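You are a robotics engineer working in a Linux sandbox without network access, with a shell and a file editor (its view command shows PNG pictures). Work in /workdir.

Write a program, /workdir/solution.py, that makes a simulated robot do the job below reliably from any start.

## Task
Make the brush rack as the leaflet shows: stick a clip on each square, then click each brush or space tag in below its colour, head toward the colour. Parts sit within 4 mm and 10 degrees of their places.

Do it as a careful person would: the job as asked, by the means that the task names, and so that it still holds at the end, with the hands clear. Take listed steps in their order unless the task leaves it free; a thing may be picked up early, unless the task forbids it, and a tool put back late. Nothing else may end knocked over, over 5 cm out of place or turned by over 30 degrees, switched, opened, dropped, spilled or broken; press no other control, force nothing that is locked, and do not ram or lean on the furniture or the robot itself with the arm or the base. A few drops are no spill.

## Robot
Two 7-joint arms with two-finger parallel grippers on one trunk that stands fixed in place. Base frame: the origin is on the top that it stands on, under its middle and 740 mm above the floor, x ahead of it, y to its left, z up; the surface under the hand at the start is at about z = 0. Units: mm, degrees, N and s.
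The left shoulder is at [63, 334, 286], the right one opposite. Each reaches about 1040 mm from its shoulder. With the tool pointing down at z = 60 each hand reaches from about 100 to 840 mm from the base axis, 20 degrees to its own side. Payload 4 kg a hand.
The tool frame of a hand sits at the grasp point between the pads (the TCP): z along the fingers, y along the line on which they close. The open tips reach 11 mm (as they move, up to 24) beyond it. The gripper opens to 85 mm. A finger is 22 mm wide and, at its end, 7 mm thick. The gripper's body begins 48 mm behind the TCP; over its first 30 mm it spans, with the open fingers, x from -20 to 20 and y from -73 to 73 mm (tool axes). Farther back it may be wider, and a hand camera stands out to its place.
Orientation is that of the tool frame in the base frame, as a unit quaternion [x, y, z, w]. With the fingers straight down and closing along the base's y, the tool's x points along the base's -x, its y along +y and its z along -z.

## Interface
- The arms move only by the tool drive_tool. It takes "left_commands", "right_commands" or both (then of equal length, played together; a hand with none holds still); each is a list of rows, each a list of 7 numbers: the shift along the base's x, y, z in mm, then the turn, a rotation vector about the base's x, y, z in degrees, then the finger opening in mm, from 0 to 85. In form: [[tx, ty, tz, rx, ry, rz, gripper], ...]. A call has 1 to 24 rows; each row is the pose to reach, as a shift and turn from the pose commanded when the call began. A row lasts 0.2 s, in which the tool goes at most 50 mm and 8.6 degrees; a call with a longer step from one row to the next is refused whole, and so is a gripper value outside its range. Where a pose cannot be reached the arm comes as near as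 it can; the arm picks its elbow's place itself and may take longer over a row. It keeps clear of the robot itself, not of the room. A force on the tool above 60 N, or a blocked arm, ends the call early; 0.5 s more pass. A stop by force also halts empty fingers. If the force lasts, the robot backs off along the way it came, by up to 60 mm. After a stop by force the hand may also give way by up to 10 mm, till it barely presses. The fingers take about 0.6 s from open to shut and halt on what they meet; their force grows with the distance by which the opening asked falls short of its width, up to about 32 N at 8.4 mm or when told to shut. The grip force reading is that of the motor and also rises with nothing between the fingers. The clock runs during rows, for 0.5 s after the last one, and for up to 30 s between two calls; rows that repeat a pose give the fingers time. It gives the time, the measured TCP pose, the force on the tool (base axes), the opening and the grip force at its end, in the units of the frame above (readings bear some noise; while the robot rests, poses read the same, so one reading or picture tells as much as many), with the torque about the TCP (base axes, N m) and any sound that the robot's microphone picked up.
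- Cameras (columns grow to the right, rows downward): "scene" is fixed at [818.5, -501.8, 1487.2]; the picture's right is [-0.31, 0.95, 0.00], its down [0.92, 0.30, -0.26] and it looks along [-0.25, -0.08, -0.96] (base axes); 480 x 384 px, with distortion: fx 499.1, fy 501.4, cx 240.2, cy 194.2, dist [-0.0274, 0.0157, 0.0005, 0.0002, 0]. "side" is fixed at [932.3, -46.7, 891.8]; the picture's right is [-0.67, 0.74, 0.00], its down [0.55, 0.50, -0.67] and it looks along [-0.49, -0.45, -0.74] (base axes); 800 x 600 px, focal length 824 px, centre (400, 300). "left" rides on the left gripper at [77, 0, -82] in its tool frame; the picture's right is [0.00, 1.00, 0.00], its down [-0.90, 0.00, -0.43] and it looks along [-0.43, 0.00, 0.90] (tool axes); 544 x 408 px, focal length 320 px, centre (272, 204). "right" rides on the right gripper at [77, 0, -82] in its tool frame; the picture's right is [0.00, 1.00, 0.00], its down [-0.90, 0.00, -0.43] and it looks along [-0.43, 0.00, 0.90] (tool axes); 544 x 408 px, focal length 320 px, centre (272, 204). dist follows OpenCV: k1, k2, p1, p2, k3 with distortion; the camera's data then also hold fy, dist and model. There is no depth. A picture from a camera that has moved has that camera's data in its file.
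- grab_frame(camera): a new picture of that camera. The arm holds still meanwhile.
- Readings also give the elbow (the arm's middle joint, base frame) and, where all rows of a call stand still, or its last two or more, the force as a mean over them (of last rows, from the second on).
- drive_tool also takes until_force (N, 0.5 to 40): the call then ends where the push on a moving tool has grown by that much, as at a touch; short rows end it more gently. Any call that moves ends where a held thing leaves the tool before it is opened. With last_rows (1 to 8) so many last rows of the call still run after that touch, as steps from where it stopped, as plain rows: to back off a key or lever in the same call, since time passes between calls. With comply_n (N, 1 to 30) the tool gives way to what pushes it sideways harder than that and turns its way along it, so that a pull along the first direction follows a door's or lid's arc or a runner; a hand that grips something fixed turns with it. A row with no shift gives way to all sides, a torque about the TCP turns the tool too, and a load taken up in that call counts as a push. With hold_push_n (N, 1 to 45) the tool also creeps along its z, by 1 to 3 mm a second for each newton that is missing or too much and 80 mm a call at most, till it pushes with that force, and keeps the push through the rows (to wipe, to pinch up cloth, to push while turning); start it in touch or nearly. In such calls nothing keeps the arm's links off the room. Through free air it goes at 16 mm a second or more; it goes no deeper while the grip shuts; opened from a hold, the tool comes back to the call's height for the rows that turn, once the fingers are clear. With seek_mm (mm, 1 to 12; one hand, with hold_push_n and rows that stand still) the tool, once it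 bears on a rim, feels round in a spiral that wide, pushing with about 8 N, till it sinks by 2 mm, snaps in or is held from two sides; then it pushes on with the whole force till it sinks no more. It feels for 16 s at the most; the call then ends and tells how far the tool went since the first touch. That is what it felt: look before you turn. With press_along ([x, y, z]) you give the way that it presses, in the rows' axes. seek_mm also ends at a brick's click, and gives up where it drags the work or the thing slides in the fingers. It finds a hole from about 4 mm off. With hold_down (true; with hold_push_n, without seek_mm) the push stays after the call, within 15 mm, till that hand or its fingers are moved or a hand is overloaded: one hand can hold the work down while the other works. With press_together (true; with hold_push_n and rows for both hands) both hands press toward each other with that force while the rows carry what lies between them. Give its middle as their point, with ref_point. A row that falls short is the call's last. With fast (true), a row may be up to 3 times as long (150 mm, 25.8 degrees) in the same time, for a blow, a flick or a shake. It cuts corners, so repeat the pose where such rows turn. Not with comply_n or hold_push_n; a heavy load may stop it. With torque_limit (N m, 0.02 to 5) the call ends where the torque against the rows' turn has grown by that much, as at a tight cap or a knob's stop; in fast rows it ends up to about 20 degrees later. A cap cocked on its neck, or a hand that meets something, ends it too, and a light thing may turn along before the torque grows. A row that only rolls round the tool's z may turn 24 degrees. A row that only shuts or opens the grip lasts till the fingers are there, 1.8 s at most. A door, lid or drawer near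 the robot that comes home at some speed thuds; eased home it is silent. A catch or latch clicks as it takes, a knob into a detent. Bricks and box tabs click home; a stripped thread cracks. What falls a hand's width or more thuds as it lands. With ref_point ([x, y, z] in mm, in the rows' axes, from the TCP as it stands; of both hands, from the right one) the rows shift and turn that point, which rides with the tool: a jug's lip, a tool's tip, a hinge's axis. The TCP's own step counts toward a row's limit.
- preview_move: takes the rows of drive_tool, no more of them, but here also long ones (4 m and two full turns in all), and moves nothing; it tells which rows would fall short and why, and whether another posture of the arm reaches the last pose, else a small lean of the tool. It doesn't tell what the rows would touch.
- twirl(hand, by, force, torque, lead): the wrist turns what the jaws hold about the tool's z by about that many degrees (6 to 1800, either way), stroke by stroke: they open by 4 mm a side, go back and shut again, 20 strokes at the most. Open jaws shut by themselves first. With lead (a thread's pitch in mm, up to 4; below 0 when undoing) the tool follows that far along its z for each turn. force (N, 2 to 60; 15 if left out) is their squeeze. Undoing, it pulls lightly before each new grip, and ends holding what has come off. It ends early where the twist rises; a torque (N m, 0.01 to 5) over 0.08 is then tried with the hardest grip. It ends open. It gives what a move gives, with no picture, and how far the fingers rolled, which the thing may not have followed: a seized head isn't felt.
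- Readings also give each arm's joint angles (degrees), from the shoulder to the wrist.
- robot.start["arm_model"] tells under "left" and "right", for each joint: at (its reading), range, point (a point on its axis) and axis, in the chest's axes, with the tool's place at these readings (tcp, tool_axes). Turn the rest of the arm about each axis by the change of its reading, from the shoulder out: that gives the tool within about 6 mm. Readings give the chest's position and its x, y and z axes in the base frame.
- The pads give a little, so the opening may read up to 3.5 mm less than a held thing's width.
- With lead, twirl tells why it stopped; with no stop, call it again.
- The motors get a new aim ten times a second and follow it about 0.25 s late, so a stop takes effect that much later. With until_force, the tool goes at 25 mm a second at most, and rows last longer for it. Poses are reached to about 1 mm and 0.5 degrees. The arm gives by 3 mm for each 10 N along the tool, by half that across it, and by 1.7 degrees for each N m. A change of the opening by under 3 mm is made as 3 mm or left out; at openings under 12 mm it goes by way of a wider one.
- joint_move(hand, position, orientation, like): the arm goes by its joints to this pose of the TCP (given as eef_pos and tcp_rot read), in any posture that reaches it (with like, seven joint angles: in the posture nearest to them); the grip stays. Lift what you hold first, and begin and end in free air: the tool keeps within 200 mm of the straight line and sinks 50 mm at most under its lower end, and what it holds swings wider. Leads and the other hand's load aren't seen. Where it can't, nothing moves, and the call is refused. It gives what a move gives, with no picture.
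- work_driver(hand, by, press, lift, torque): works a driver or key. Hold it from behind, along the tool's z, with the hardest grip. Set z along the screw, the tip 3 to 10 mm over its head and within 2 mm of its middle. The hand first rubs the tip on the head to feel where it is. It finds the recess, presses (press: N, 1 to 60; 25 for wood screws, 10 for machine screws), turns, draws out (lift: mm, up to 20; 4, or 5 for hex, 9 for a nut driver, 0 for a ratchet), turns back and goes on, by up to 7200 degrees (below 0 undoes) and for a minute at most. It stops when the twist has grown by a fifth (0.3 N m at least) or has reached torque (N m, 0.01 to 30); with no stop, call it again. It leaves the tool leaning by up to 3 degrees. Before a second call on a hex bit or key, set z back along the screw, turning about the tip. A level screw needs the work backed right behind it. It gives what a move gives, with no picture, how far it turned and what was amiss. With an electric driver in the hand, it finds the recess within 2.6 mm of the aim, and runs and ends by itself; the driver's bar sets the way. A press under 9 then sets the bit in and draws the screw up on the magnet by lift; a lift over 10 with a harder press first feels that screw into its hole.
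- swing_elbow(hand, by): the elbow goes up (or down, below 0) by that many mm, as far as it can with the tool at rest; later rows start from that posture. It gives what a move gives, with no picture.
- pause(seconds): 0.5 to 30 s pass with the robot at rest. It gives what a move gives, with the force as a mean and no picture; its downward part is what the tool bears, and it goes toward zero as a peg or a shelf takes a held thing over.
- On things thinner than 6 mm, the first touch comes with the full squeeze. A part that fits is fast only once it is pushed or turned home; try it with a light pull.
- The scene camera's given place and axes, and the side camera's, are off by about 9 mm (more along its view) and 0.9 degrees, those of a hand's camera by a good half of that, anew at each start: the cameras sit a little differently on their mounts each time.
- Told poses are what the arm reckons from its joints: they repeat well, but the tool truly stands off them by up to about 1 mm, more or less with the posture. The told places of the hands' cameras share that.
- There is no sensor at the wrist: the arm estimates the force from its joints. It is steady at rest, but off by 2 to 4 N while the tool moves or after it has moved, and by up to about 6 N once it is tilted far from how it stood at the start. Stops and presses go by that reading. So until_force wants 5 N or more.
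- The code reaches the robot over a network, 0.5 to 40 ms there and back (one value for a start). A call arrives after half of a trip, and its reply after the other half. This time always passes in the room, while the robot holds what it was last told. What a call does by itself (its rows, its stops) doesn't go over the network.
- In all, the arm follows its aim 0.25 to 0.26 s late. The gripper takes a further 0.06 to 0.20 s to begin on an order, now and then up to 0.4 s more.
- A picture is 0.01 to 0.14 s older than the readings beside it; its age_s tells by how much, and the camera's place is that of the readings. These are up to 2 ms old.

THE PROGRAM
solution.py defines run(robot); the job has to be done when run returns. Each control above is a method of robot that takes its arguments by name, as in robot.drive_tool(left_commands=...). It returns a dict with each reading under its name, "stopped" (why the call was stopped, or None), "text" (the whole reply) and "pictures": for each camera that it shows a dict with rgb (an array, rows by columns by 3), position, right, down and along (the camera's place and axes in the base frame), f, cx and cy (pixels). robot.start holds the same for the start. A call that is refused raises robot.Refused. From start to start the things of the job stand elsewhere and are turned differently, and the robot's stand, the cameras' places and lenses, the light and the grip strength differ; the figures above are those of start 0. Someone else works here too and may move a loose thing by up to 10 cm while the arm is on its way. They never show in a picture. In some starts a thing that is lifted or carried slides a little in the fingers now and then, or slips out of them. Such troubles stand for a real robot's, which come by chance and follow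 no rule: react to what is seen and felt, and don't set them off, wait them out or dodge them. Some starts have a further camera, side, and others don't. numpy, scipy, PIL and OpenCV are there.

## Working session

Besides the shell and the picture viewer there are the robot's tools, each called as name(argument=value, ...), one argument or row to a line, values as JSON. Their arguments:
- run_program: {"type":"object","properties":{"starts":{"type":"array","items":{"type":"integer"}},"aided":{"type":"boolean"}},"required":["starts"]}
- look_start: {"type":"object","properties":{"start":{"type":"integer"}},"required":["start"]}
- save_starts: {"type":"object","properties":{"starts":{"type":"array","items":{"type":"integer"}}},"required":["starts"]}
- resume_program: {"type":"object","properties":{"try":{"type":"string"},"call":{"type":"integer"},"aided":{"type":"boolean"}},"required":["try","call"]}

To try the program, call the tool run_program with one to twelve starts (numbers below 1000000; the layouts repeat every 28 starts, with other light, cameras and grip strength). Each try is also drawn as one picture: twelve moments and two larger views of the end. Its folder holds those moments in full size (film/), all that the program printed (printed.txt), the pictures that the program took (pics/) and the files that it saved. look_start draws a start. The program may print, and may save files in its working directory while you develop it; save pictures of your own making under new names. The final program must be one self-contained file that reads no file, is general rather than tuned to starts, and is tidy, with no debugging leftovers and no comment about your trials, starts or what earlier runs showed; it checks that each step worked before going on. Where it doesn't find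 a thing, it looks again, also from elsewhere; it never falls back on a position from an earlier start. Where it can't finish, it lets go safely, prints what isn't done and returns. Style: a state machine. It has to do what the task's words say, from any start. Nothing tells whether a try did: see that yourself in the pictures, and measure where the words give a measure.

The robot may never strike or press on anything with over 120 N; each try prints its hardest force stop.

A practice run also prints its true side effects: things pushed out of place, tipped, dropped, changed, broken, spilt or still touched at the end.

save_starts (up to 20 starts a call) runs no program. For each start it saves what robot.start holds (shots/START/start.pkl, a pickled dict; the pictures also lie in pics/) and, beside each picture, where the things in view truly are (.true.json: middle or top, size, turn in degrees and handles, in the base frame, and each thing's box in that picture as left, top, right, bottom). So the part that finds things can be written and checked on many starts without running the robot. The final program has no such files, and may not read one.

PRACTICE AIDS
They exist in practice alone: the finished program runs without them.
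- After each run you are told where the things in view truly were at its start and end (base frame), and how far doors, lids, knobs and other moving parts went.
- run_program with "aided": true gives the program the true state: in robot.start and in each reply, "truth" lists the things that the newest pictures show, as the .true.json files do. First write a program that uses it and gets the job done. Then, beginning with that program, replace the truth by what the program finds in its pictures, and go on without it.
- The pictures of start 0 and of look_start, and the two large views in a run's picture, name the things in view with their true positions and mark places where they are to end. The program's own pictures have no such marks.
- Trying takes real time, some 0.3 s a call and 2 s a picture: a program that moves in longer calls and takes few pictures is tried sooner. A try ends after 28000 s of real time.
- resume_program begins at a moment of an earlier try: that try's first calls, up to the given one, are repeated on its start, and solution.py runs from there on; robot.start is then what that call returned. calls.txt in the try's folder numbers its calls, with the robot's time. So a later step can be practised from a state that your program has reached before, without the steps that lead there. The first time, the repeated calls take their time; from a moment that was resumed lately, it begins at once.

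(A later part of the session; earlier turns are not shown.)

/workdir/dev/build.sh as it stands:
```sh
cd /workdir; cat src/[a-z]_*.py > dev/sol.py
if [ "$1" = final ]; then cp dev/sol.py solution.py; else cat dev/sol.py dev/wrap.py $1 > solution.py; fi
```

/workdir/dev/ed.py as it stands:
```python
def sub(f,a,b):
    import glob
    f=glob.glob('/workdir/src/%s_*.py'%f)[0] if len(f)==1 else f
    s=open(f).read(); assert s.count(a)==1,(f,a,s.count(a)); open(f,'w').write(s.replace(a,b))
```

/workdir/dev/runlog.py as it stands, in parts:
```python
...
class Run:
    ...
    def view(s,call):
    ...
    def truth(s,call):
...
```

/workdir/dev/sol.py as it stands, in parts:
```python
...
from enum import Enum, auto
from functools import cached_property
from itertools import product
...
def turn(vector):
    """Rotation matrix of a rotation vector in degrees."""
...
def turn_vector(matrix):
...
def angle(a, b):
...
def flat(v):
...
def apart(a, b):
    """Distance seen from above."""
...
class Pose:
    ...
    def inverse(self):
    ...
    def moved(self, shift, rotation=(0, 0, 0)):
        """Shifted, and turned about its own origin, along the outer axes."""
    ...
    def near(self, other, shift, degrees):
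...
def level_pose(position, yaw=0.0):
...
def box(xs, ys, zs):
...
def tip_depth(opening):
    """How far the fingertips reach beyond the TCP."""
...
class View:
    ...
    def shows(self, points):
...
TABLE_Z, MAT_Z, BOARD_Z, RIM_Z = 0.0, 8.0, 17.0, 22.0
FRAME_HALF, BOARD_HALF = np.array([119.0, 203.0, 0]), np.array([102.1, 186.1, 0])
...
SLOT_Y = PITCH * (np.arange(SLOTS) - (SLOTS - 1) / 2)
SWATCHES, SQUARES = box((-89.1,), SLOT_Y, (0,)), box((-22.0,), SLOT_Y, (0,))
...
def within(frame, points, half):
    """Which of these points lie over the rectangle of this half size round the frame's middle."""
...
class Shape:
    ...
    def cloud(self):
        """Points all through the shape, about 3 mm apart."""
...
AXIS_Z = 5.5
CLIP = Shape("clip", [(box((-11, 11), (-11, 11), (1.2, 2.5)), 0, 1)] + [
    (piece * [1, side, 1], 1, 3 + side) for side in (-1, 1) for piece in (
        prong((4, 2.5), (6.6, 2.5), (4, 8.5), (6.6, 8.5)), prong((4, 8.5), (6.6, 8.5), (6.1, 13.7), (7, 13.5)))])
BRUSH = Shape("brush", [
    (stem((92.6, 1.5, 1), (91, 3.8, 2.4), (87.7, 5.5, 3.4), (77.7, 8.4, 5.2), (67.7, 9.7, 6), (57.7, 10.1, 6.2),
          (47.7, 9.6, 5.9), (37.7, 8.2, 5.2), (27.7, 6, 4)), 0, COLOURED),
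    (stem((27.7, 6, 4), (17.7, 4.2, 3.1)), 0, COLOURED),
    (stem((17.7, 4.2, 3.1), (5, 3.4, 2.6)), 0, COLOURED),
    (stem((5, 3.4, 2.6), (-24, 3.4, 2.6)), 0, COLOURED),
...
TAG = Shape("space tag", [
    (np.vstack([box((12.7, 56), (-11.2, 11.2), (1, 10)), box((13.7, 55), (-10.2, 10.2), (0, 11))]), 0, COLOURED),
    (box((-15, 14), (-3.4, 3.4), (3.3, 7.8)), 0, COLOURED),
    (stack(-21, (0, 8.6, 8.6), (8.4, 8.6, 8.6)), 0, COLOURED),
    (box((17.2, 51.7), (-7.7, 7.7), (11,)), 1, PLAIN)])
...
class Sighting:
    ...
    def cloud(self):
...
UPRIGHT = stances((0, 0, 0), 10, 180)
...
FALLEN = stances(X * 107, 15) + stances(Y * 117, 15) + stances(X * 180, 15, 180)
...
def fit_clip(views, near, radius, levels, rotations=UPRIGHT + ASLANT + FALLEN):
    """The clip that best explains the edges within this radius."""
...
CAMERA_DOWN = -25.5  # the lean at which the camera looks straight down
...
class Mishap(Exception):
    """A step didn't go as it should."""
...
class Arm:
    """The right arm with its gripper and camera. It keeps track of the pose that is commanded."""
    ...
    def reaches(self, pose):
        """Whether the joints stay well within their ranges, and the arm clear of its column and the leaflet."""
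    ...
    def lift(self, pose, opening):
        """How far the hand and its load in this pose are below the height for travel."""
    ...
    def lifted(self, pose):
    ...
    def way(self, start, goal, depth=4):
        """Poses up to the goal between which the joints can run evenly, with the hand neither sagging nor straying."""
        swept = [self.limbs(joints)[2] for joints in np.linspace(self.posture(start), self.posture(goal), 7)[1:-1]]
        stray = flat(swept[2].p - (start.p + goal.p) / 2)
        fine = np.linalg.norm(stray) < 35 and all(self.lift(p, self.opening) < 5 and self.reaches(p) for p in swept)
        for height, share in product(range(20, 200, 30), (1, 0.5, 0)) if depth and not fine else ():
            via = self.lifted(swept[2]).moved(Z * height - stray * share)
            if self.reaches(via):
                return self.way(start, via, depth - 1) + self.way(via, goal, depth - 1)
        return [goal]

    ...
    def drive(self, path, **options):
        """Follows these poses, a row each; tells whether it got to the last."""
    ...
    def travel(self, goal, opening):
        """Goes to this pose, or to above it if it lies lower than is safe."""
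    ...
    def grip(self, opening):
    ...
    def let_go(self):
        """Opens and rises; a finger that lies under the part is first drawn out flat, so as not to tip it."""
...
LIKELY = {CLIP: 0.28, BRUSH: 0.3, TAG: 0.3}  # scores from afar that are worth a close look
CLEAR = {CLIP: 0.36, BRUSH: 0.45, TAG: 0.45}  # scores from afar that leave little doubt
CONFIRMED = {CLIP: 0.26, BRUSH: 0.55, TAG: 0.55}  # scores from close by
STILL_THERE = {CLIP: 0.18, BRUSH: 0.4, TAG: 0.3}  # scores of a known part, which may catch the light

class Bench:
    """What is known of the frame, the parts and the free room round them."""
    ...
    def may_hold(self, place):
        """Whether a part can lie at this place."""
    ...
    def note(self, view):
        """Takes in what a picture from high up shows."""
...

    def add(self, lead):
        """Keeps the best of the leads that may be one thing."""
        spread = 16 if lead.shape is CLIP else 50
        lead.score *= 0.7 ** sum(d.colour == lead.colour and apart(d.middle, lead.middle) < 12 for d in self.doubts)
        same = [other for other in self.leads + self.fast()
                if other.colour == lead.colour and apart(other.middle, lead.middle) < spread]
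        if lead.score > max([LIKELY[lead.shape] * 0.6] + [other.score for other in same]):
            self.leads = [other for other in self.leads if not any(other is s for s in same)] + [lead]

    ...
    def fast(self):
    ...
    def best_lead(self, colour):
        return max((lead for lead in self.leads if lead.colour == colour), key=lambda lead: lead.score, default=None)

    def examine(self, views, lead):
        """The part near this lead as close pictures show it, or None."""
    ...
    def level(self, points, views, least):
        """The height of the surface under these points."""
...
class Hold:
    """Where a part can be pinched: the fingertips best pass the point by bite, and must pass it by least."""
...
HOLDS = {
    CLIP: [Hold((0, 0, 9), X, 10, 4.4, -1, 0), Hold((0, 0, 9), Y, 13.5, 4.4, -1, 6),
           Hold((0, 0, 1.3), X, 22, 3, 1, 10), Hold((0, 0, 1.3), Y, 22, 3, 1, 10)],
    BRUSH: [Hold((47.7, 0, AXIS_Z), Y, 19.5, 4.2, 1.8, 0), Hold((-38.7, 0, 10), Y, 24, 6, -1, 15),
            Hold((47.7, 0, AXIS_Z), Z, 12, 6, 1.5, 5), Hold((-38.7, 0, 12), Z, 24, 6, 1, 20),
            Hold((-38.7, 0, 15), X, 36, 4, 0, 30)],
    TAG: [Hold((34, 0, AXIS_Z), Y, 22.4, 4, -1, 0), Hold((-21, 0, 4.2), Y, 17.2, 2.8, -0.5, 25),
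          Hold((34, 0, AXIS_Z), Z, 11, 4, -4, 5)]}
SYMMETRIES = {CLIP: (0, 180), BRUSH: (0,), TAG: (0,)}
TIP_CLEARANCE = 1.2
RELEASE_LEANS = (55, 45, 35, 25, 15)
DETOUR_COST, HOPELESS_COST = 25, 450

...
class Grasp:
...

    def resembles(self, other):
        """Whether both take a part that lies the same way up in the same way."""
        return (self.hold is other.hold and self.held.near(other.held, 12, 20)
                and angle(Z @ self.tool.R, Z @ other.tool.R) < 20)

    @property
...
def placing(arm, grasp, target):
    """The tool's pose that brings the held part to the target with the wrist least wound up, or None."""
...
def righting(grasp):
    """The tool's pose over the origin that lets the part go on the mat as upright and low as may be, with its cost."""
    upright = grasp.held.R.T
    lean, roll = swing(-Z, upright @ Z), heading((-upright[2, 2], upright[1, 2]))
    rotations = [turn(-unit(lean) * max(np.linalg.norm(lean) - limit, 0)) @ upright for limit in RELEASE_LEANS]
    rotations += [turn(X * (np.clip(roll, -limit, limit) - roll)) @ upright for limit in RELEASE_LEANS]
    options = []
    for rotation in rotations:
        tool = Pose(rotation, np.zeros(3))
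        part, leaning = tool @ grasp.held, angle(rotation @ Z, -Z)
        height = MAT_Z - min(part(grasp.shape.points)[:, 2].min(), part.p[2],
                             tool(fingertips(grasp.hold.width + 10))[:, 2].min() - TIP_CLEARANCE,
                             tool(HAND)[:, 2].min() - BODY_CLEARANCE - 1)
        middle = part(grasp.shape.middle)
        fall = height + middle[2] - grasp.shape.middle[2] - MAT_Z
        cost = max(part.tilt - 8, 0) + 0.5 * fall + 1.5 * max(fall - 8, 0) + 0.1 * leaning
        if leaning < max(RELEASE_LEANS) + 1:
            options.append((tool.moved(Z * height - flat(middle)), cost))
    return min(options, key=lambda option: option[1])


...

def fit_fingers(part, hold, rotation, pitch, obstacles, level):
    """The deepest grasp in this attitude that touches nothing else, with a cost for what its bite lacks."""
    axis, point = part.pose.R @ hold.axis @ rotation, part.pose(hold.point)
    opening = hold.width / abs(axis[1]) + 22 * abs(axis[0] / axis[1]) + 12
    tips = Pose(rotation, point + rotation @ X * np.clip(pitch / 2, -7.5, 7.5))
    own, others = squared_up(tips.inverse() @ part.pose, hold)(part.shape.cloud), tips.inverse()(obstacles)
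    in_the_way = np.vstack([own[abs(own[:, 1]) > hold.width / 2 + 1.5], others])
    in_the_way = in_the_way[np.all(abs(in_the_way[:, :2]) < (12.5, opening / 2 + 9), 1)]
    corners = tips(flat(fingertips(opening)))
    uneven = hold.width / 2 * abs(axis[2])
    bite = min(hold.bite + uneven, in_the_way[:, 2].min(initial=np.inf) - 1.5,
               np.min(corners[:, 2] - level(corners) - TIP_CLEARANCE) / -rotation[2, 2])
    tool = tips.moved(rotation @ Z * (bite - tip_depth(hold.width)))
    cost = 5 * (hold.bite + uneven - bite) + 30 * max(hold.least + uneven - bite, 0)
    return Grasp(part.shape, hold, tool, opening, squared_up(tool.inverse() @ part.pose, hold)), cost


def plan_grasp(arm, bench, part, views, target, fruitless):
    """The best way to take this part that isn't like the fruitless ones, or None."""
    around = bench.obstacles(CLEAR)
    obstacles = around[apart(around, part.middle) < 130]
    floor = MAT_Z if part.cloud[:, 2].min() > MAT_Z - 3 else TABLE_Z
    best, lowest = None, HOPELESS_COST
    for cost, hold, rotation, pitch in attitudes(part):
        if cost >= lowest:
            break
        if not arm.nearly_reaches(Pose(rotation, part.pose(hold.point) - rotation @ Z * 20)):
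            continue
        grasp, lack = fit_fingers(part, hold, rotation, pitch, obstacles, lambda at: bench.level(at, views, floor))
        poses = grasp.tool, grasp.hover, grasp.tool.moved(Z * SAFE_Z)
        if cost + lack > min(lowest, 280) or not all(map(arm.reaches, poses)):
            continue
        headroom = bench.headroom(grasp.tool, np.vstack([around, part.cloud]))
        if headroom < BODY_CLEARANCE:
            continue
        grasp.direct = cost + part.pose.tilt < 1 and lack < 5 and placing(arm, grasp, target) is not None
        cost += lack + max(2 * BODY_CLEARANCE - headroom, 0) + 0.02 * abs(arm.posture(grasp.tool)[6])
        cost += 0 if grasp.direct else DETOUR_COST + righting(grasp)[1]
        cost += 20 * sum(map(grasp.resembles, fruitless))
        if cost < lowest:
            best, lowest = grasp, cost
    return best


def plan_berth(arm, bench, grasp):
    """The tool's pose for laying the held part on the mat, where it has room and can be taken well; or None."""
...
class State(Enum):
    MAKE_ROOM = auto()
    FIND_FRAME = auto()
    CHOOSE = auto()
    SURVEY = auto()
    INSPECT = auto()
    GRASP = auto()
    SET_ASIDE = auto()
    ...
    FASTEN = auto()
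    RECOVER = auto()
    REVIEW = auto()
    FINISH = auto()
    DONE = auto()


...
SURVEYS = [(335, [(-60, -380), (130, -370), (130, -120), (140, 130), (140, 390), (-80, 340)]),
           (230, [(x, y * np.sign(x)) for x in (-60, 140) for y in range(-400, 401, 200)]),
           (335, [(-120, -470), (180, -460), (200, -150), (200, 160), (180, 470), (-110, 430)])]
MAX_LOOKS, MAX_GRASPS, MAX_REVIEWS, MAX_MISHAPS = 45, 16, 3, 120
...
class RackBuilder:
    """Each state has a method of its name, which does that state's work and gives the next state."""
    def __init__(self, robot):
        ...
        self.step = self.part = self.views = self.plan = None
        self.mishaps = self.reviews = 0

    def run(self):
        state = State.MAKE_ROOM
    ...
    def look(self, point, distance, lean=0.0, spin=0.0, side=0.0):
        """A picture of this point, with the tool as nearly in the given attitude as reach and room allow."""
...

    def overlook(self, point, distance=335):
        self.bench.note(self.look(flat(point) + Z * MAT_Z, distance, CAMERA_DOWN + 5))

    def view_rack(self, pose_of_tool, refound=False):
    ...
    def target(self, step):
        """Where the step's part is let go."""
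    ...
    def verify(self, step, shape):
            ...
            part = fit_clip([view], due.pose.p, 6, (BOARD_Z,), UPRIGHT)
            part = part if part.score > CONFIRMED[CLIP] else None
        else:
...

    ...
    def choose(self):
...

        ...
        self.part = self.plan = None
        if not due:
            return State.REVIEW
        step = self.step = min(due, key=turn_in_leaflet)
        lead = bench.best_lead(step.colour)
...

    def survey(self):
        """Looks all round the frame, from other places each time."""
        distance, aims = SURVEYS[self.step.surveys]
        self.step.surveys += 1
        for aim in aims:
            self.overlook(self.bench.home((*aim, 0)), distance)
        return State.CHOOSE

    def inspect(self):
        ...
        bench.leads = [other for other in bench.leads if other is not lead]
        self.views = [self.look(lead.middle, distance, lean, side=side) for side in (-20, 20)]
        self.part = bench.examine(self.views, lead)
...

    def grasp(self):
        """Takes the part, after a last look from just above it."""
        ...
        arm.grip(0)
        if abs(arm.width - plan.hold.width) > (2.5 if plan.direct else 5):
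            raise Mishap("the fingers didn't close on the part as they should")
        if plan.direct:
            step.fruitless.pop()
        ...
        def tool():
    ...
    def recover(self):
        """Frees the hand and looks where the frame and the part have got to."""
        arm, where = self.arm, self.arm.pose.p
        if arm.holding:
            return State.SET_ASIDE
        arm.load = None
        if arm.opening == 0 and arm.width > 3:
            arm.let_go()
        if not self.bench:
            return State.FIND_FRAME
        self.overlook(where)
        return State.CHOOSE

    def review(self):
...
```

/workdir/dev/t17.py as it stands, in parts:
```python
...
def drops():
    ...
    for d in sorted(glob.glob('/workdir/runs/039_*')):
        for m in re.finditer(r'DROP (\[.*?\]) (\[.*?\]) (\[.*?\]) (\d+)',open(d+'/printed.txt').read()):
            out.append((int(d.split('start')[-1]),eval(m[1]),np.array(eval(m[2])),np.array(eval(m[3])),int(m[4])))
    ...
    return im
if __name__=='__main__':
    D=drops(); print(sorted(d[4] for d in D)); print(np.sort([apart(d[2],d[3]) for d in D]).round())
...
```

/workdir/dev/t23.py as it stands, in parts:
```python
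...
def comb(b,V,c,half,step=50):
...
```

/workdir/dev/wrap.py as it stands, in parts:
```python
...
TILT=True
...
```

```bash
cd /workdir/dev; python - <<'E'
from ed import sub
sub('e','CONFIRMED = {CLIP: 0.26,','CONFIRMED = {CLIP: 0.27,')
sub('e','STILL_THERE = {CLIP: 0.18,','STILL_THERE = {CLIP: 0.23,')
sub('g','part.score > CONFIRMED[CLIP]','part.score > STILL_THERE[CLIP]')
sub('e','''    def add(self, lead):
        """Keeps the best of the leads that may be one thing."""
        spread = 16 if lead.shape is CLIP else 50
        lead.score *= 0.7 ** sum(d.colour == lead.colour and apart(d.middle, lead.middle) < 12 for d in self.doubts)
        same = [other for other in self.leads + self.fast()
                if other.colour == lead.colour and apart(other.middle, lead.middle) < spread]
        if lead.score > max([LIKELY[lead.shape] * 0.6] + [other.score for other in same]):
''','''    def comb(self, views, point):
        """Seeks clips patch by patch round this point: one that has fallen over is as grey as the mat."""
        steps = np.arange(-160, 161, 40)
        for place in flat(point) + box(steps, steps, (MAT_Z,)):
            if self.may_hold(place) and all(view.shows(place).all() for view in views):
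                levels = (BOARD_Z, RIM_Z) if within(self.frame, place, BOARD_HALF) else (TABLE_Z, MAT_Z, BOARD_Z)
                self.add(fit_clip(views, place, 21, levels, UPRIGHT + FALLEN))

    def possible(self, part):
        """Whether the part lies on the bench rather than in it, as a printed square taken for a clip would."""
        return part.cloud[:, 2].min() > (BOARD_Z if within(self.frame, part.middle, BOARD_HALF - 50) else TABLE_Z) - 7

    def add(self, lead):
        """Keeps the best of the leads that may be one thing."""
        if lead.score < 0.8 * LIKELY[lead.shape]:
            return
        spread = 16 if lead.shape is CLIP else 50
        lead.score *= 0.7 ** sum(d.colour == lead.colour and apart(d.middle, lead.middle) < 12 for d in self.doubts)
        same = [other for other in self.leads + self.fast()
                if other.colour == lead.colour and apart(other.middle, lead.middle) < spread]
        if all(lead.score > other.score for other in same):
''')
sub('e','''        return max((lead for lead in self.leads if lead.colour == colour), key=lambda lead: lead.score, default=None)
''','''        """A part that has strayed onto the rack is in the way, so it comes first."""
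        def urgency(lead):
            return lead.score + (lead.score > LIKELY[lead.shape] and within(self.frame, lead.middle, BOARD_HALF))
        return max((lead for lead in self.leads if lead.colour == colour), key=urgency, default=None)
''')
sub('f','''          Hold((34, 0, AXIS_Z), Z, 11, 4, -4, 5)]}''','''          Hold((34, 0, AXIS_Z), Z, 11, 4, -4, 5), *(Hold((34.3, y, AXIS_Z), X, 43.3, 0, -1.8, 20) for y in (-7.3, 7.3))]}''')
sub('f','''    def resembles(self, other):
        """Whether both take a part that lies the same way up in the same way."""
        return (self.hold is other.hold and self.held.near(other.held, 12, 20)
                and angle(Z @ self.tool.R, Z @ other.tool.R) < 20)
''','''    def likeness(self, other):
        """1 if both take a part that lies the same way up by the same hold, 2 if from the same side as well."""
        same_way_up = angle(Z @ self.tool.R @ self.held.R, Z @ other.tool.R @ other.held.R) < 25
        return (self.hold is other.hold and same_way_up) * (1 + self.held.near(other.held, 12, 20))
''')
sub('f','cost += 20 * sum(map(grasp.resembles, fruitless))','cost += 12 * sum(map(grasp.likeness, fruitless))')
sub('f','''        cost = max(part.tilt - 8, 0) + 0.5 * fall + 1.5 * max(fall - 8, 0) + 0.1 * leaning
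''','''        finger_under = max(abs(rotation[2, 1]) - 0.3, 0)
        cost = max(part.tilt - 8, 0) + 0.5 * fall + 1.5 * max(fall - 8, 0) + 0.1 * leaning + 100 * finger_under
''')
sub('f','def fit_fingers(part, hold, rotation, pitch, obstacles, level):','def fit_fingers(part, hold, rotation, pitch, play, obstacles, level):')
sub('f','abs(axis[0] / axis[1]) + 12','abs(axis[0] / axis[1]) + play')
sub('f','''30 * max(hold.least + uneven - bite, 0)
''','''30 * max(hold.least + uneven - bite, 0) + 1.5 * (max(PLAYS) - play)
''')
sub('f','''        grasp, lack = fit_fingers(part, hold, rotation, pitch, obstacles, lambda at: bench.level(at, views, floor))
''','''        grasp, lack = min((fit_fingers(part, hold, rotation, pitch, play, obstacles, level) for play in PLAYS),
                          key=lambda fit: fit[1])
''')
sub('f','''    floor = MAT_Z if part.cloud[:, 2].min() > MAT_Z - 3 else TABLE_Z
''','''    level = partial(bench.level, views=views, least=MAT_Z if part.cloud[:, 2].min() > MAT_Z - 3 else TABLE_Z)
''')
sub('a','from functools import cached_property','from functools import cached_property, partial')
sub('f','TIP_CLEARANCE = 1.2\n','TIP_CLEARANCE = 1.2\nPLAYS = (12, 5)  # how much wider than the part the fingers open: as a rule, and where room is short\n')
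sub('d','''        fine = np.linalg.norm(stray) < 35 and all(self.lift(p, self.opening) < 5 and self.reaches(p) for p in swept)
''','''        fine = (np.linalg.norm(stray) < 35 and start.near(goal, np.inf, 130)
                and all(self.lift(pose, self.opening) < 5 and self.reaches(pose) for pose in swept))
''')
sub('g','    RECOVER = auto()\n','    RECOVER = auto()\n    SEARCH = auto()\n')
sub('g','''        self.mishaps = self.reviews = 0
''','''        self.mishaps = self.reviews = 0
        self.trouble = None  # where something went wrong, until that place has been searched
''')
sub('g','''    def overlook(self, point, distance=335):
        self.bench.note(self.look(flat(point) + Z * MAT_Z, distance, CAMERA_DOWN + 5))
''','''    def look_from_both_sides(self, point, distance, lean):
        return [self.look(point, distance, lean, side=side) for side in (-20, 20)]

    def overlook(self, point, distance=335, closely=False):
        """Notes the parts round this point."""
        point = flat(point) + Z * MAT_Z
        self.bench.note(self.look(point, distance, CAMERA_DOWN + 5))
        if closely and self.step.colour is None:
            self.bench.comb(self.look_from_both_sides(point, 250, -10), point)
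''')
sub('g','''        distance, aims = SURVEYS[self.step.surveys]
        self.step.surveys += 1
        for aim in aims:
            self.overlook(self.bench.home((*aim, 0)), distance)
''','''        distance, aims = SURVEYS[self.step.surveys]
        self.step.surveys += 1
        for aim in aims:
            self.overlook(self.bench.home((*aim, 0)), distance, closely=self.step.surveys > 1)
''')
sub('g','[self.look(lead.middle, distance, lean, side=side) for side in (-20, 20)]','self.look_from_both_sides(lead.middle, distance, lean)')
sub('g','''        if abs(arm.width - plan.hold.width) > (2.5 if plan.direct else 5):
''','''        if abs(arm.width - plan.hold.width) > (2.5 if plan.direct else 5):
            bench.doubts.append(part)
''')
sub('g','''        """Frees the hand and looks where the frame and the part have got to."""
        arm, where = self.arm, self.arm.pose.p
        if arm.holding:
            return State.SET_ASIDE
        arm.load = None
        if arm.opening == 0 and arm.width > 3:
            arm.let_go()
        if not self.bench:
            return State.FIND_FRAME
        self.overlook(where)
        return State.CHOOSE
''','''        """Frees the hand after a mishap."""
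        arm = self.arm
        if not self.bench:
            return State.FIND_FRAME
        self.troubles.append(arm.pose(Z * tip_depth(arm.width)))
        if arm.holding:
            return State.SET_ASIDE
        arm.load = None
        if arm.opening == 0 and arm.width > 3:
            arm.let_go()
        return State.CHOOSE

    def search(self):
        """Looks at what lies round the place of a mishap."""
        self.overlook(self.troubles.pop(), closely=True)
        return State.CHOOSE
''')
sub('g','self.trouble = None  # where something went wrong, until that place has been searched','self.troubles = []  # the places of mishaps that are still to be searched')
sub('g','''        if not due:
            return State.REVIEW
''','''        if self.troubles:
            return State.SEARCH
        if not due:
            return State.REVIEW
''')
E
sh build.sh; cat > t25.py <<'E'
from runlog import *
from t19 import D
for i,d in enumerate(D):
    p=Pose(d[3],d[4])
    if d[0]==39 and d[5]>15 and p.tilt>150:
        R=Run(*d[:2]); V=[R.view(k) for k in d[2]]
        if within(R.home,p.p,BOARD_HALF):
            c=fit_clip(V,p.p,12,(17,20,23,27,31)); print('%.2f tilt %.0f low %.1f'%(c.score,c.pose.tilt,c.cloud[:,2].min()),end=' | ')
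E
python t25.py
```

```text
0.18 tilt 0 low 18.2 | 0.22 tilt 0 low 18.2 | 0.18 tilt 172 low 33.6 | 0.21 tilt 8 low 18.0 | 0.18 tilt 15 low 15.6 | 0.13 tilt 4 low 29.8 | 0.17 tilt 0 low 18.2 | 0.17 tilt 175 low 29.0 | 0.08 tilt 167 low 30.7 | 0.18 tilt 13 low 15.8 | 0.13 tilt 110 low 22.7 | 
```

```bash
cd /workdir/dev; python - <<'E'
from ed import sub
sub('e','''    def possible(self, part):
        """Whether the part lies on the bench rather than in it, as a printed square taken for a clip would."""
        return part.cloud[:, 2].min() > (BOARD_Z if within(self.frame, part.middle, BOARD_HALF - 50) else TABLE_Z) - 7

''','')
sub('g','''        self.troubles.append(arm.pose(Z * tip_depth(arm.width)))
''','''        if self.part:
            self.troubles.append(arm.pose(Z * tip_depth(arm.width)) if self.plan else self.part.middle)
''')
sub('g','''        if not due:
            return State.REVIEW
''','''        if not due:
            return State.REVIEW if self.reviews < MAX_REVIEWS else State.FINISH
''')
sub('g','if faulty and self.reviews < MAX_REVIEWS else','if faulty else')
E
sh build.sh; cat > t26.py <<'E'
from coll import *
from coll import _Rb
from multiprocessing import Pool
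from t17 import drops
import time
def cases():
    P=[(39,d[0],d[1][2:],d[3],None) for d in drops() if d[4]>40]
    for n,st,cs in [(38,12,(1029,1045,831)),(38,15,(1081,1095,907,583,472)),(38,16,(813,954,1068)),(38,13,(632,787)),(38,11,(1606,)),(36,22,(669,))]:
        R=Run(n,st); txt=open(R.dir+'/printed.txt').read()
        for c in cs:
            m=re.search(r'#%d t\d+ INSPECT \(\d, (\d)\)\n.*true \w+ (\[.*?\])'%c,txt); P.append((n,st,[k for k in R.pics if k>c][:2],np.array(eval(m[2])),int(m[1])))
    return P
def job(a):
    n,st,ks,c,col=a; R=Run(n,st); arm=Arm(_Rb); arm.leaflet=Pose(*R.log['leaflet']); b=Bench(R.home,R.colours,arm.leaflet); b.bare[:]=True; V=[R.view(k) for k in ks]
    for t in R.truth(ks[0]):
        sh={'clip':CLIP,'brush':BRUSH,'tag':TAG}.get(t['name'].split()[-1]); l=R.frame.inverse()(t['centre']); s=int(round(l[1]/45+3.5))
        if sh and 0<=s<8 and abs(l[1]-SLOT_Y[s])<3 and -26<l[0]<0 and apart(c,np.array(t['centre']))>3: b.fitted[s,None if sh is CLIP else s]=Sighting(sh,level_pose(SQUARES[s]),1,None if sh is CLIP else s)
    part=b.examine(V,Sighting(CLIP,level_pose(c-CLIP.middle),1,col)); arm.pose=V[1].tool; t=time.time()
    if not part: return print(a,'LOST')
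    g=plan_grasp(arm,b,part,V,b.frame@level_pose(SQUARES[part.colour or 0]),[]); d='%d/%d/%d %s %s tilt %.0f s %.2f'%(n,st,ks[0],part.shape.name,R.home.inverse()(part.middle).round(),part.pose.tilt,part.score)
    if not g: return print(d,'NONE')
    h=[h is g.hold for h in HOLDS[g.shape]].index(True); r=righting(g)[0]
    print(d,'h%d lean %.0f askew %s play %.0f bite %.1f -> tilt %.0f roll %.0f low %.1f berth %s %.1fs'%(h,angle(g.tool.R@Z,-Z),np.degrees(np.arcsin((part.pose.R@g.hold.axis@g.tool.R)[[0,2]])).round(),g.opening-g.hold.width,tip_depth(g.hold.width)-g.held(g.hold.point)[2],(r@g.held).tilt,np.degrees(np.arcsin(r.R[2,1])),(r@g.held)(g.shape.points)[:,2].min()-8,plan_berth(arm,b,g) is not None,time.time()-t),flush=True)
if __name__=='__main__':
    cv2.setNumThreads(1); Pool(2).map(job,cases(),1)
E
OMP_NUM_THREADS=1 python t26.py
```

```text
39/15/55 clip [-70.  72.   9.] tilt 117 s 0.40 h3 lean 40 askew [1. 1.] play 12 bite 3.1 -> tilt 22 roll 0 low 13.4 berth True 5.5s
39/10/142 clip [ -20. -100.    9.] tilt 108 s 0.34 h2 lean 55 askew [ 0. -0.] play 12 bite 3.0 -> tilt 8 roll 0 low 14.2 berth True 5.7s
39/17/129 clip [ 54. 230.  -3.] tilt 117 s 0.38 h3 lean 40 askew [1. 1.] play 12 bite 3.2 -> tilt 22 roll 0 low 13.5 berth True 4.1s
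39/15/169 clip [ 90. 333.  -1.] tilt 117 s 0.39 h3 lean 35 askew [-1. -1.] play 12 bite 3.2 -> tilt 27 roll -0 low 12.6 berth True 4.9s
39/18/214 clip [ 73. 308.   2.] tilt 106 s 0.46 h2 lean 45 askew [1. 1.] play 12 bite 3.1 -> tilt 6 roll 0 low 16.3 berth True 4.2s
39/20/73 clip [-11. -89.  10.] tilt 105 s 0.42 h2 lean 40 askew [-0. -0.] play 12 bite 3.1 -> tilt 10 roll -0 low 15.5 berth True 5.6s
39/20/143 clip [  59. -148.    9.] tilt 122 s 0.38 h3 lean 25 askew [-1. -2.] play 12 bite 3.4 -> tilt 42 roll -0 low 10.4 berth True 4.5s
39/20/257 clip [44. 89.  8.] tilt 107 s 0.40 h2 lean 40 askew [0. 0.] play 12 bite 3.1 -> tilt 12 roll 0 low 15.3 berth True 5.2s
39/25/52 clip [ 21. -41.   8.] tilt 116 s 0.35 h3 lean 35 askew [-0. -1.] play 12 bite 3.1 -> tilt 26 roll -0 low 12.6 berth True 4.0s
39/26/54 clip [-41.  18.   8.] tilt 119 s 0.36 h3 lean 40 askew [-1. -2.] play 13 bite 3.3 -> tilt 24 roll 0 low 13.2 berth True 4.8s
39/25/228 clip [ 68. 174.   9.] tilt 177 s 0.45 h3 lean 50 askew [2. 1.] play 13 bite 3.3 -> tilt 76 roll 0 low 7.0 berth True 10.0s
39/26/82 clip [ 23. 227.   1.] tilt 104 s 0.41 h2 lean 40 askew [3. 3.] play 13 bite 3.6 -> tilt 9 roll 0 low 16.0 berth True 4.2s
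39/26/110 clip [176.  72.  -2.] tilt 107 s 0.38 h2 lean 55 askew [ 1. -1.] play 13 bite 3.2 -> tilt 7 roll 0 low 14.5 berth True 5.2s
39/26/160 clip [-50. 232.  -1.] tilt 115 s 0.28 h3 lean 5 askew [-0. -4.] play 12 bite 3.7 -> tilt 60 roll -0 low 2.3 berth True 3.7s
39/26/186 clip [191. 203.  -2.] tilt 118 s 0.36 h3 lean 55 askew [-1.  0.] play 12 bite 3.1 -> tilt 18 roll -0 low 12.4 berth True 5.4s
39/27/51 clip [133. 224.   1.] tilt 104 s 0.34 h2 lean 30 askew [-1. -2.] play 13 bite 3.5 -> tilt 19 roll 0 low 14.1 berth True 5.4s
39/27/78 clip [  21. -139.    8.] tilt 107 s 0.44 h2 lean 55 askew [-1.  1.] play 12 bite 3.1 -> tilt 7 roll -0 low 14.3 berth True 5.3s
39/27/131 clip [  21. -139.    9.] tilt 107 s 0.43 h2 lean 55 askew [-1.  1.] play 12 bite 3.1 -> tilt 7 roll 0 low 14.4 berth True 5.6s
39/27/184 clip [  21. -139.    9.] tilt 107 s 0.42 h2 lean 55 askew [-1.  1.] play 12 bite 3.1 -> tilt 7 roll -0 low 14.4 berth True 5.7s
39/27/157 clip [167.  59.  -1.] tilt 178 s 0.40 h2 lean 55 askew [ 3. -2.] play 13 bite 3.3 -> tilt 80 roll -0 low 5.2 berth True 10.1s
38/12/1031 space tag [ -78. -141.    7.] tilt 172 s 0.81 h4 lean 45 askew [2. 2.] play 6 bite 0.3 -> tilt 72 roll 0 low 0.0 berth True 8.8s
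38/12/1049 space tag [ -60. -275.   -3.] tilt 177 s 0.92 h3 lean 55 askew [-0.  0.] play 12 bite 0.0 -> tilt 83 roll 0 low 0.0 berth True 7.5s
38/12/833 brush [ -5. 108.   9.] tilt 66 s 0.90 h4 lean 35 askew [0. 0.] play 12 bite 3.8 -> tilt 6 roll -0 low 0.0 berth True 5.8s
38/15/1083 space tag [ 40. -42.   9.] tilt 23 s 0.97 h4 lean 5 askew [ 0. -0.] play 12 bite -1.7 -> tilt 3 roll 0 low 0.0 berth True 5.8s
38/15/1097 space tag [ 42. -43.   6.] tilt 0 s 0.79 h3 lean 25 askew [-0.  0.] play 12 bite -1.9 -> tilt 0 roll 0 low -0.0 berth True 9.5s
38/15/912 space tag [124. 338.  -3.] tilt 175 s 0.99 h3 lean 45 askew [1. 1.] play 12 bite 0.0 -> tilt 75 roll -0 low -0.0 berth True 12.7s
38/15/585 brush [10. 92. 10.] tilt 94 s 0.90 h4 lean 35 askew [1. 1.] play 12 bite 0.4 -> tilt 4 roll 0 low 0.1 berth True 11.2s
38/15/474 brush [  29. -232.    8.] tilt 172 s 0.90 h1 lean 5 askew [0. 3.] play 12 bite 6.5 -> tilt 165 roll 15 low 0.0 berth True 7.0s
38/16/956 brush [  23. -420.   -1.] tilt 96 s 0.88 h2 lean 21 askew [-0.  1.] play 12 bite 6.1 -> tilt 75 roll 15 low 0.8 berth True 3.6s
38/16/815 brush [ 5. 88. 10.] tilt 95 s 0.88 h2 lean 5 askew [ 0. -0.] play 12 bite 6.0 -> tilt 75 roll 15 low 0.2 berth True 9.9s
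38/16/1073 brush [ 71. 329.   3.] tilt 137 s 0.97 h2 lean 15 askew [ 0. 32.] play 7 bite 4.2 -> tilt 75 roll 15 low 0.0 berth True 8.2s
38/13/634 brush [ -4. -20.  12.] tilt 140 s 0.96 h2 lean 15 askew [-0. 35.] play 8 bite 3.1 -> tilt 75 roll 15 low 0.0 berth True 6.7s
38/13/791 brush [124. 204.   2.] tilt 162 s 0.96 h0 lean 0 askew [-0. 17.] play 13 bite 6.8 -> tilt 165 roll 15 low 0.0 berth True 12.5s
38/11/1610 brush [ 63. 334.   3.] tilt 107 s 0.90 h4 lean 56 askew [ 6. -4.] play 15 bite 1.5 -> tilt 7 roll 0 low -0.0 berth True 9.7s
36/22/673 space tag [-136.  307.   -7.] tilt 30 s 0.83 h3 lean 25 askew [0. 0.] play 12 bite 0.0 -> tilt 10 roll -0 low 0.0 berth True 3.1s
```

```bash
cd /workdir/dev; python - <<'E'
from ed import sub
sub('f','cost = max(part.tilt - 8, 0) + 0.5 * fall + 1.5 * max(fall - 8, 0) + 0.1 * leaning + 100 * finger_under','cost = 2 * max(part.tilt - 8, 0) + 0.5 * fall + 3 * max(fall - 8, 0) + 0.1 * leaning + 100 * finger_under')
sub('f','DETOUR_COST, HOPELESS_COST = 25, 450','DETOUR_COST, HOPELESS_COST = 25, 280')
sub('f','best, lowest = None, HOPELESS_COST','best, lowest = None, np.inf')
sub('f','min(lowest, 280)','min(lowest, HOPELESS_COST)')
E
sh build.sh; OMP_NUM_THREADS=1 python t26.py | grep -v " clip "
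cat > e_stress.py <<'E'
_init=RackBuilder.__init__; _place=RackBuilder.place
def _init2(self,robot):
    _init(self,robot); self.rng=np.random.default_rng(int(robot.start['pictures']['right']['rgb'].sum())); self.drops={}
def _place2(self):
    arm,rng=self.arm,self.rng
    if not self.drops.get(self.step.key,0):
        self.drops[self.step.key]=1
        if rng.uniform()>0.5: return _place(self)
        goal=arm.lifted(placing(arm,self.plan,self.target(self.step)))
        for _ in range(50):
            t=min(rng.uniform(0.3,1.1),1); lean=rng.choice([0,0,30,70,70])
            pose=arm.pose.moved((goal.p-arm.pose.p)*t+flat(rng.normal(0,8,3)),turn_vector(goal.R@arm.pose.R.T)*t)
            ax=(pose@self.plan.held).R@(X if self.step.colour is not None else turn(Z*rng.uniform(0,360))@X)
            pose=arm.lifted(pose.moved(-Z*20,ax*lean*rng.choice([-1,1])))
            if arm.reaches(pose) and self.bench.home.inverse()(pose.p)[0]<150: break
        else: return _place(self)
        arm.travel(pose,0); arm.grip(arm.width+25); arm.drive([arm.pose]*3); arm.grip(0)
        raise Mishap('INJECTED drop lean %d at %s'%(lean,self.bench.frame.inverse()(pose.p)[:2]))
    return _place(self)
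RackBuilder.__init__=_init2; RackBuilder.place=_place2; TILT=False
E
sh build.sh dev/e_stress.py; cat digest.sh
```

```text
38/12/1031 space tag [ -78. -141.    7.] tilt 172 s 0.81 h4 lean 50 askew [2. 1.] play 6 bite 0.6 -> tilt 67 roll 0 low -0.0 berth True 13.7s
38/12/1049 space tag [ -60. -275.   -3.] tilt 177 s 0.92 h3 lean 55 askew [-0.  0.] play 12 bite 0.0 -> tilt 83 roll 0 low 0.0 berth True 11.9s
38/12/833 brush [ -5. 108.   9.] tilt 66 s 0.90 h4 lean 35 askew [0. 0.] play 12 bite 3.8 -> tilt 6 roll -0 low 0.0 berth True 7.4s
38/15/1083 space tag [ 40. -42.   9.] tilt 23 s 0.97 h4 lean 5 askew [ 0. -0.] play 12 bite -1.7 -> tilt 3 roll 0 low 0.0 berth True 7.0s
38/15/1097 space tag [ 42. -43.   6.] tilt 0 s 0.79 h3 lean 25 askew [-0.  0.] play 12 bite -1.9 -> tilt 0 roll 0 low -0.0 berth True 9.3s
38/15/912 space tag [124. 338.  -3.] tilt 175 s 0.99 h3 lean 45 askew [1. 1.] play 12 bite 0.0 -> tilt 75 roll -0 low -0.0 berth True 15.4s
38/15/585 brush [10. 92. 10.] tilt 94 s 0.90 h4 lean 35 askew [1. 1.] play 12 bite 0.4 -> tilt 4 roll 0 low 0.1 berth True 12.4s
38/15/474 brush [  29. -232.    8.] tilt 172 s 0.90 h0 lean 10 askew [1. 7.] play 13 bite 3.3 -> tilt 125 roll 55 low 3.1 berth True 7.8s
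38/16/956 brush [  23. -420.   -1.] tilt 96 s 0.88 h2 lean 15 askew [-2.  6.] play 13 bite 6.6 -> tilt 35 roll 55 low -0.0 berth True 4.1s
38/16/815 brush [ 5. 88. 10.] tilt 95 s 0.88 h4 lean 36 askew [19.  1.] play 22 bite 0.5 -> tilt 4 roll 0 low 0.2 berth True 10.6s
38/16/1073 brush [ 71. 329.   3.] tilt 137 s 0.97 h2 lean 15 askew [ 0. 32.] play 7 bite 4.2 -> tilt 65 roll 25 low 3.0 berth True 9.6s
38/13/634 brush [ -4. -20.  12.] tilt 140 s 0.96 h3 lean 15 askew [-0. 35.] play 10 bite 6.2 -> tilt 35 roll 55 low 0.4 berth True 7.7s
38/11/1610 brush [ 63. 334.   3.] tilt 107 s 0.90 h4 lean 56 askew [ 6. -4.] play 15 bite 1.5 -> tilt 7 roll 0 low -0.0 berth True 11.6s
38/13/791 brush [124. 204.   2.] tilt 162 s 0.96 h0 lean 5 askew [-0. 12.] play 12 bite 4.8 -> tilt 125 roll 55 low 4.2 berth True 14.6s
36/22/673 space tag [-136.  307.   -7.] tilt 30 s 0.83 h3 lean 25 askew [0. 0.] play 12 bite 0.0 -> tilt 10 roll -0 low 0.0 berth True 3.5s
for d in "$@"; do echo "=== $d"; grep -vE '^#[0-9]+ t|verify \[|^     lead |^     hold|heard: snap.\] F|^BEFORE|^     leads|^ *$' $d/printed.txt | cut -c1-${W:-210}; done
```

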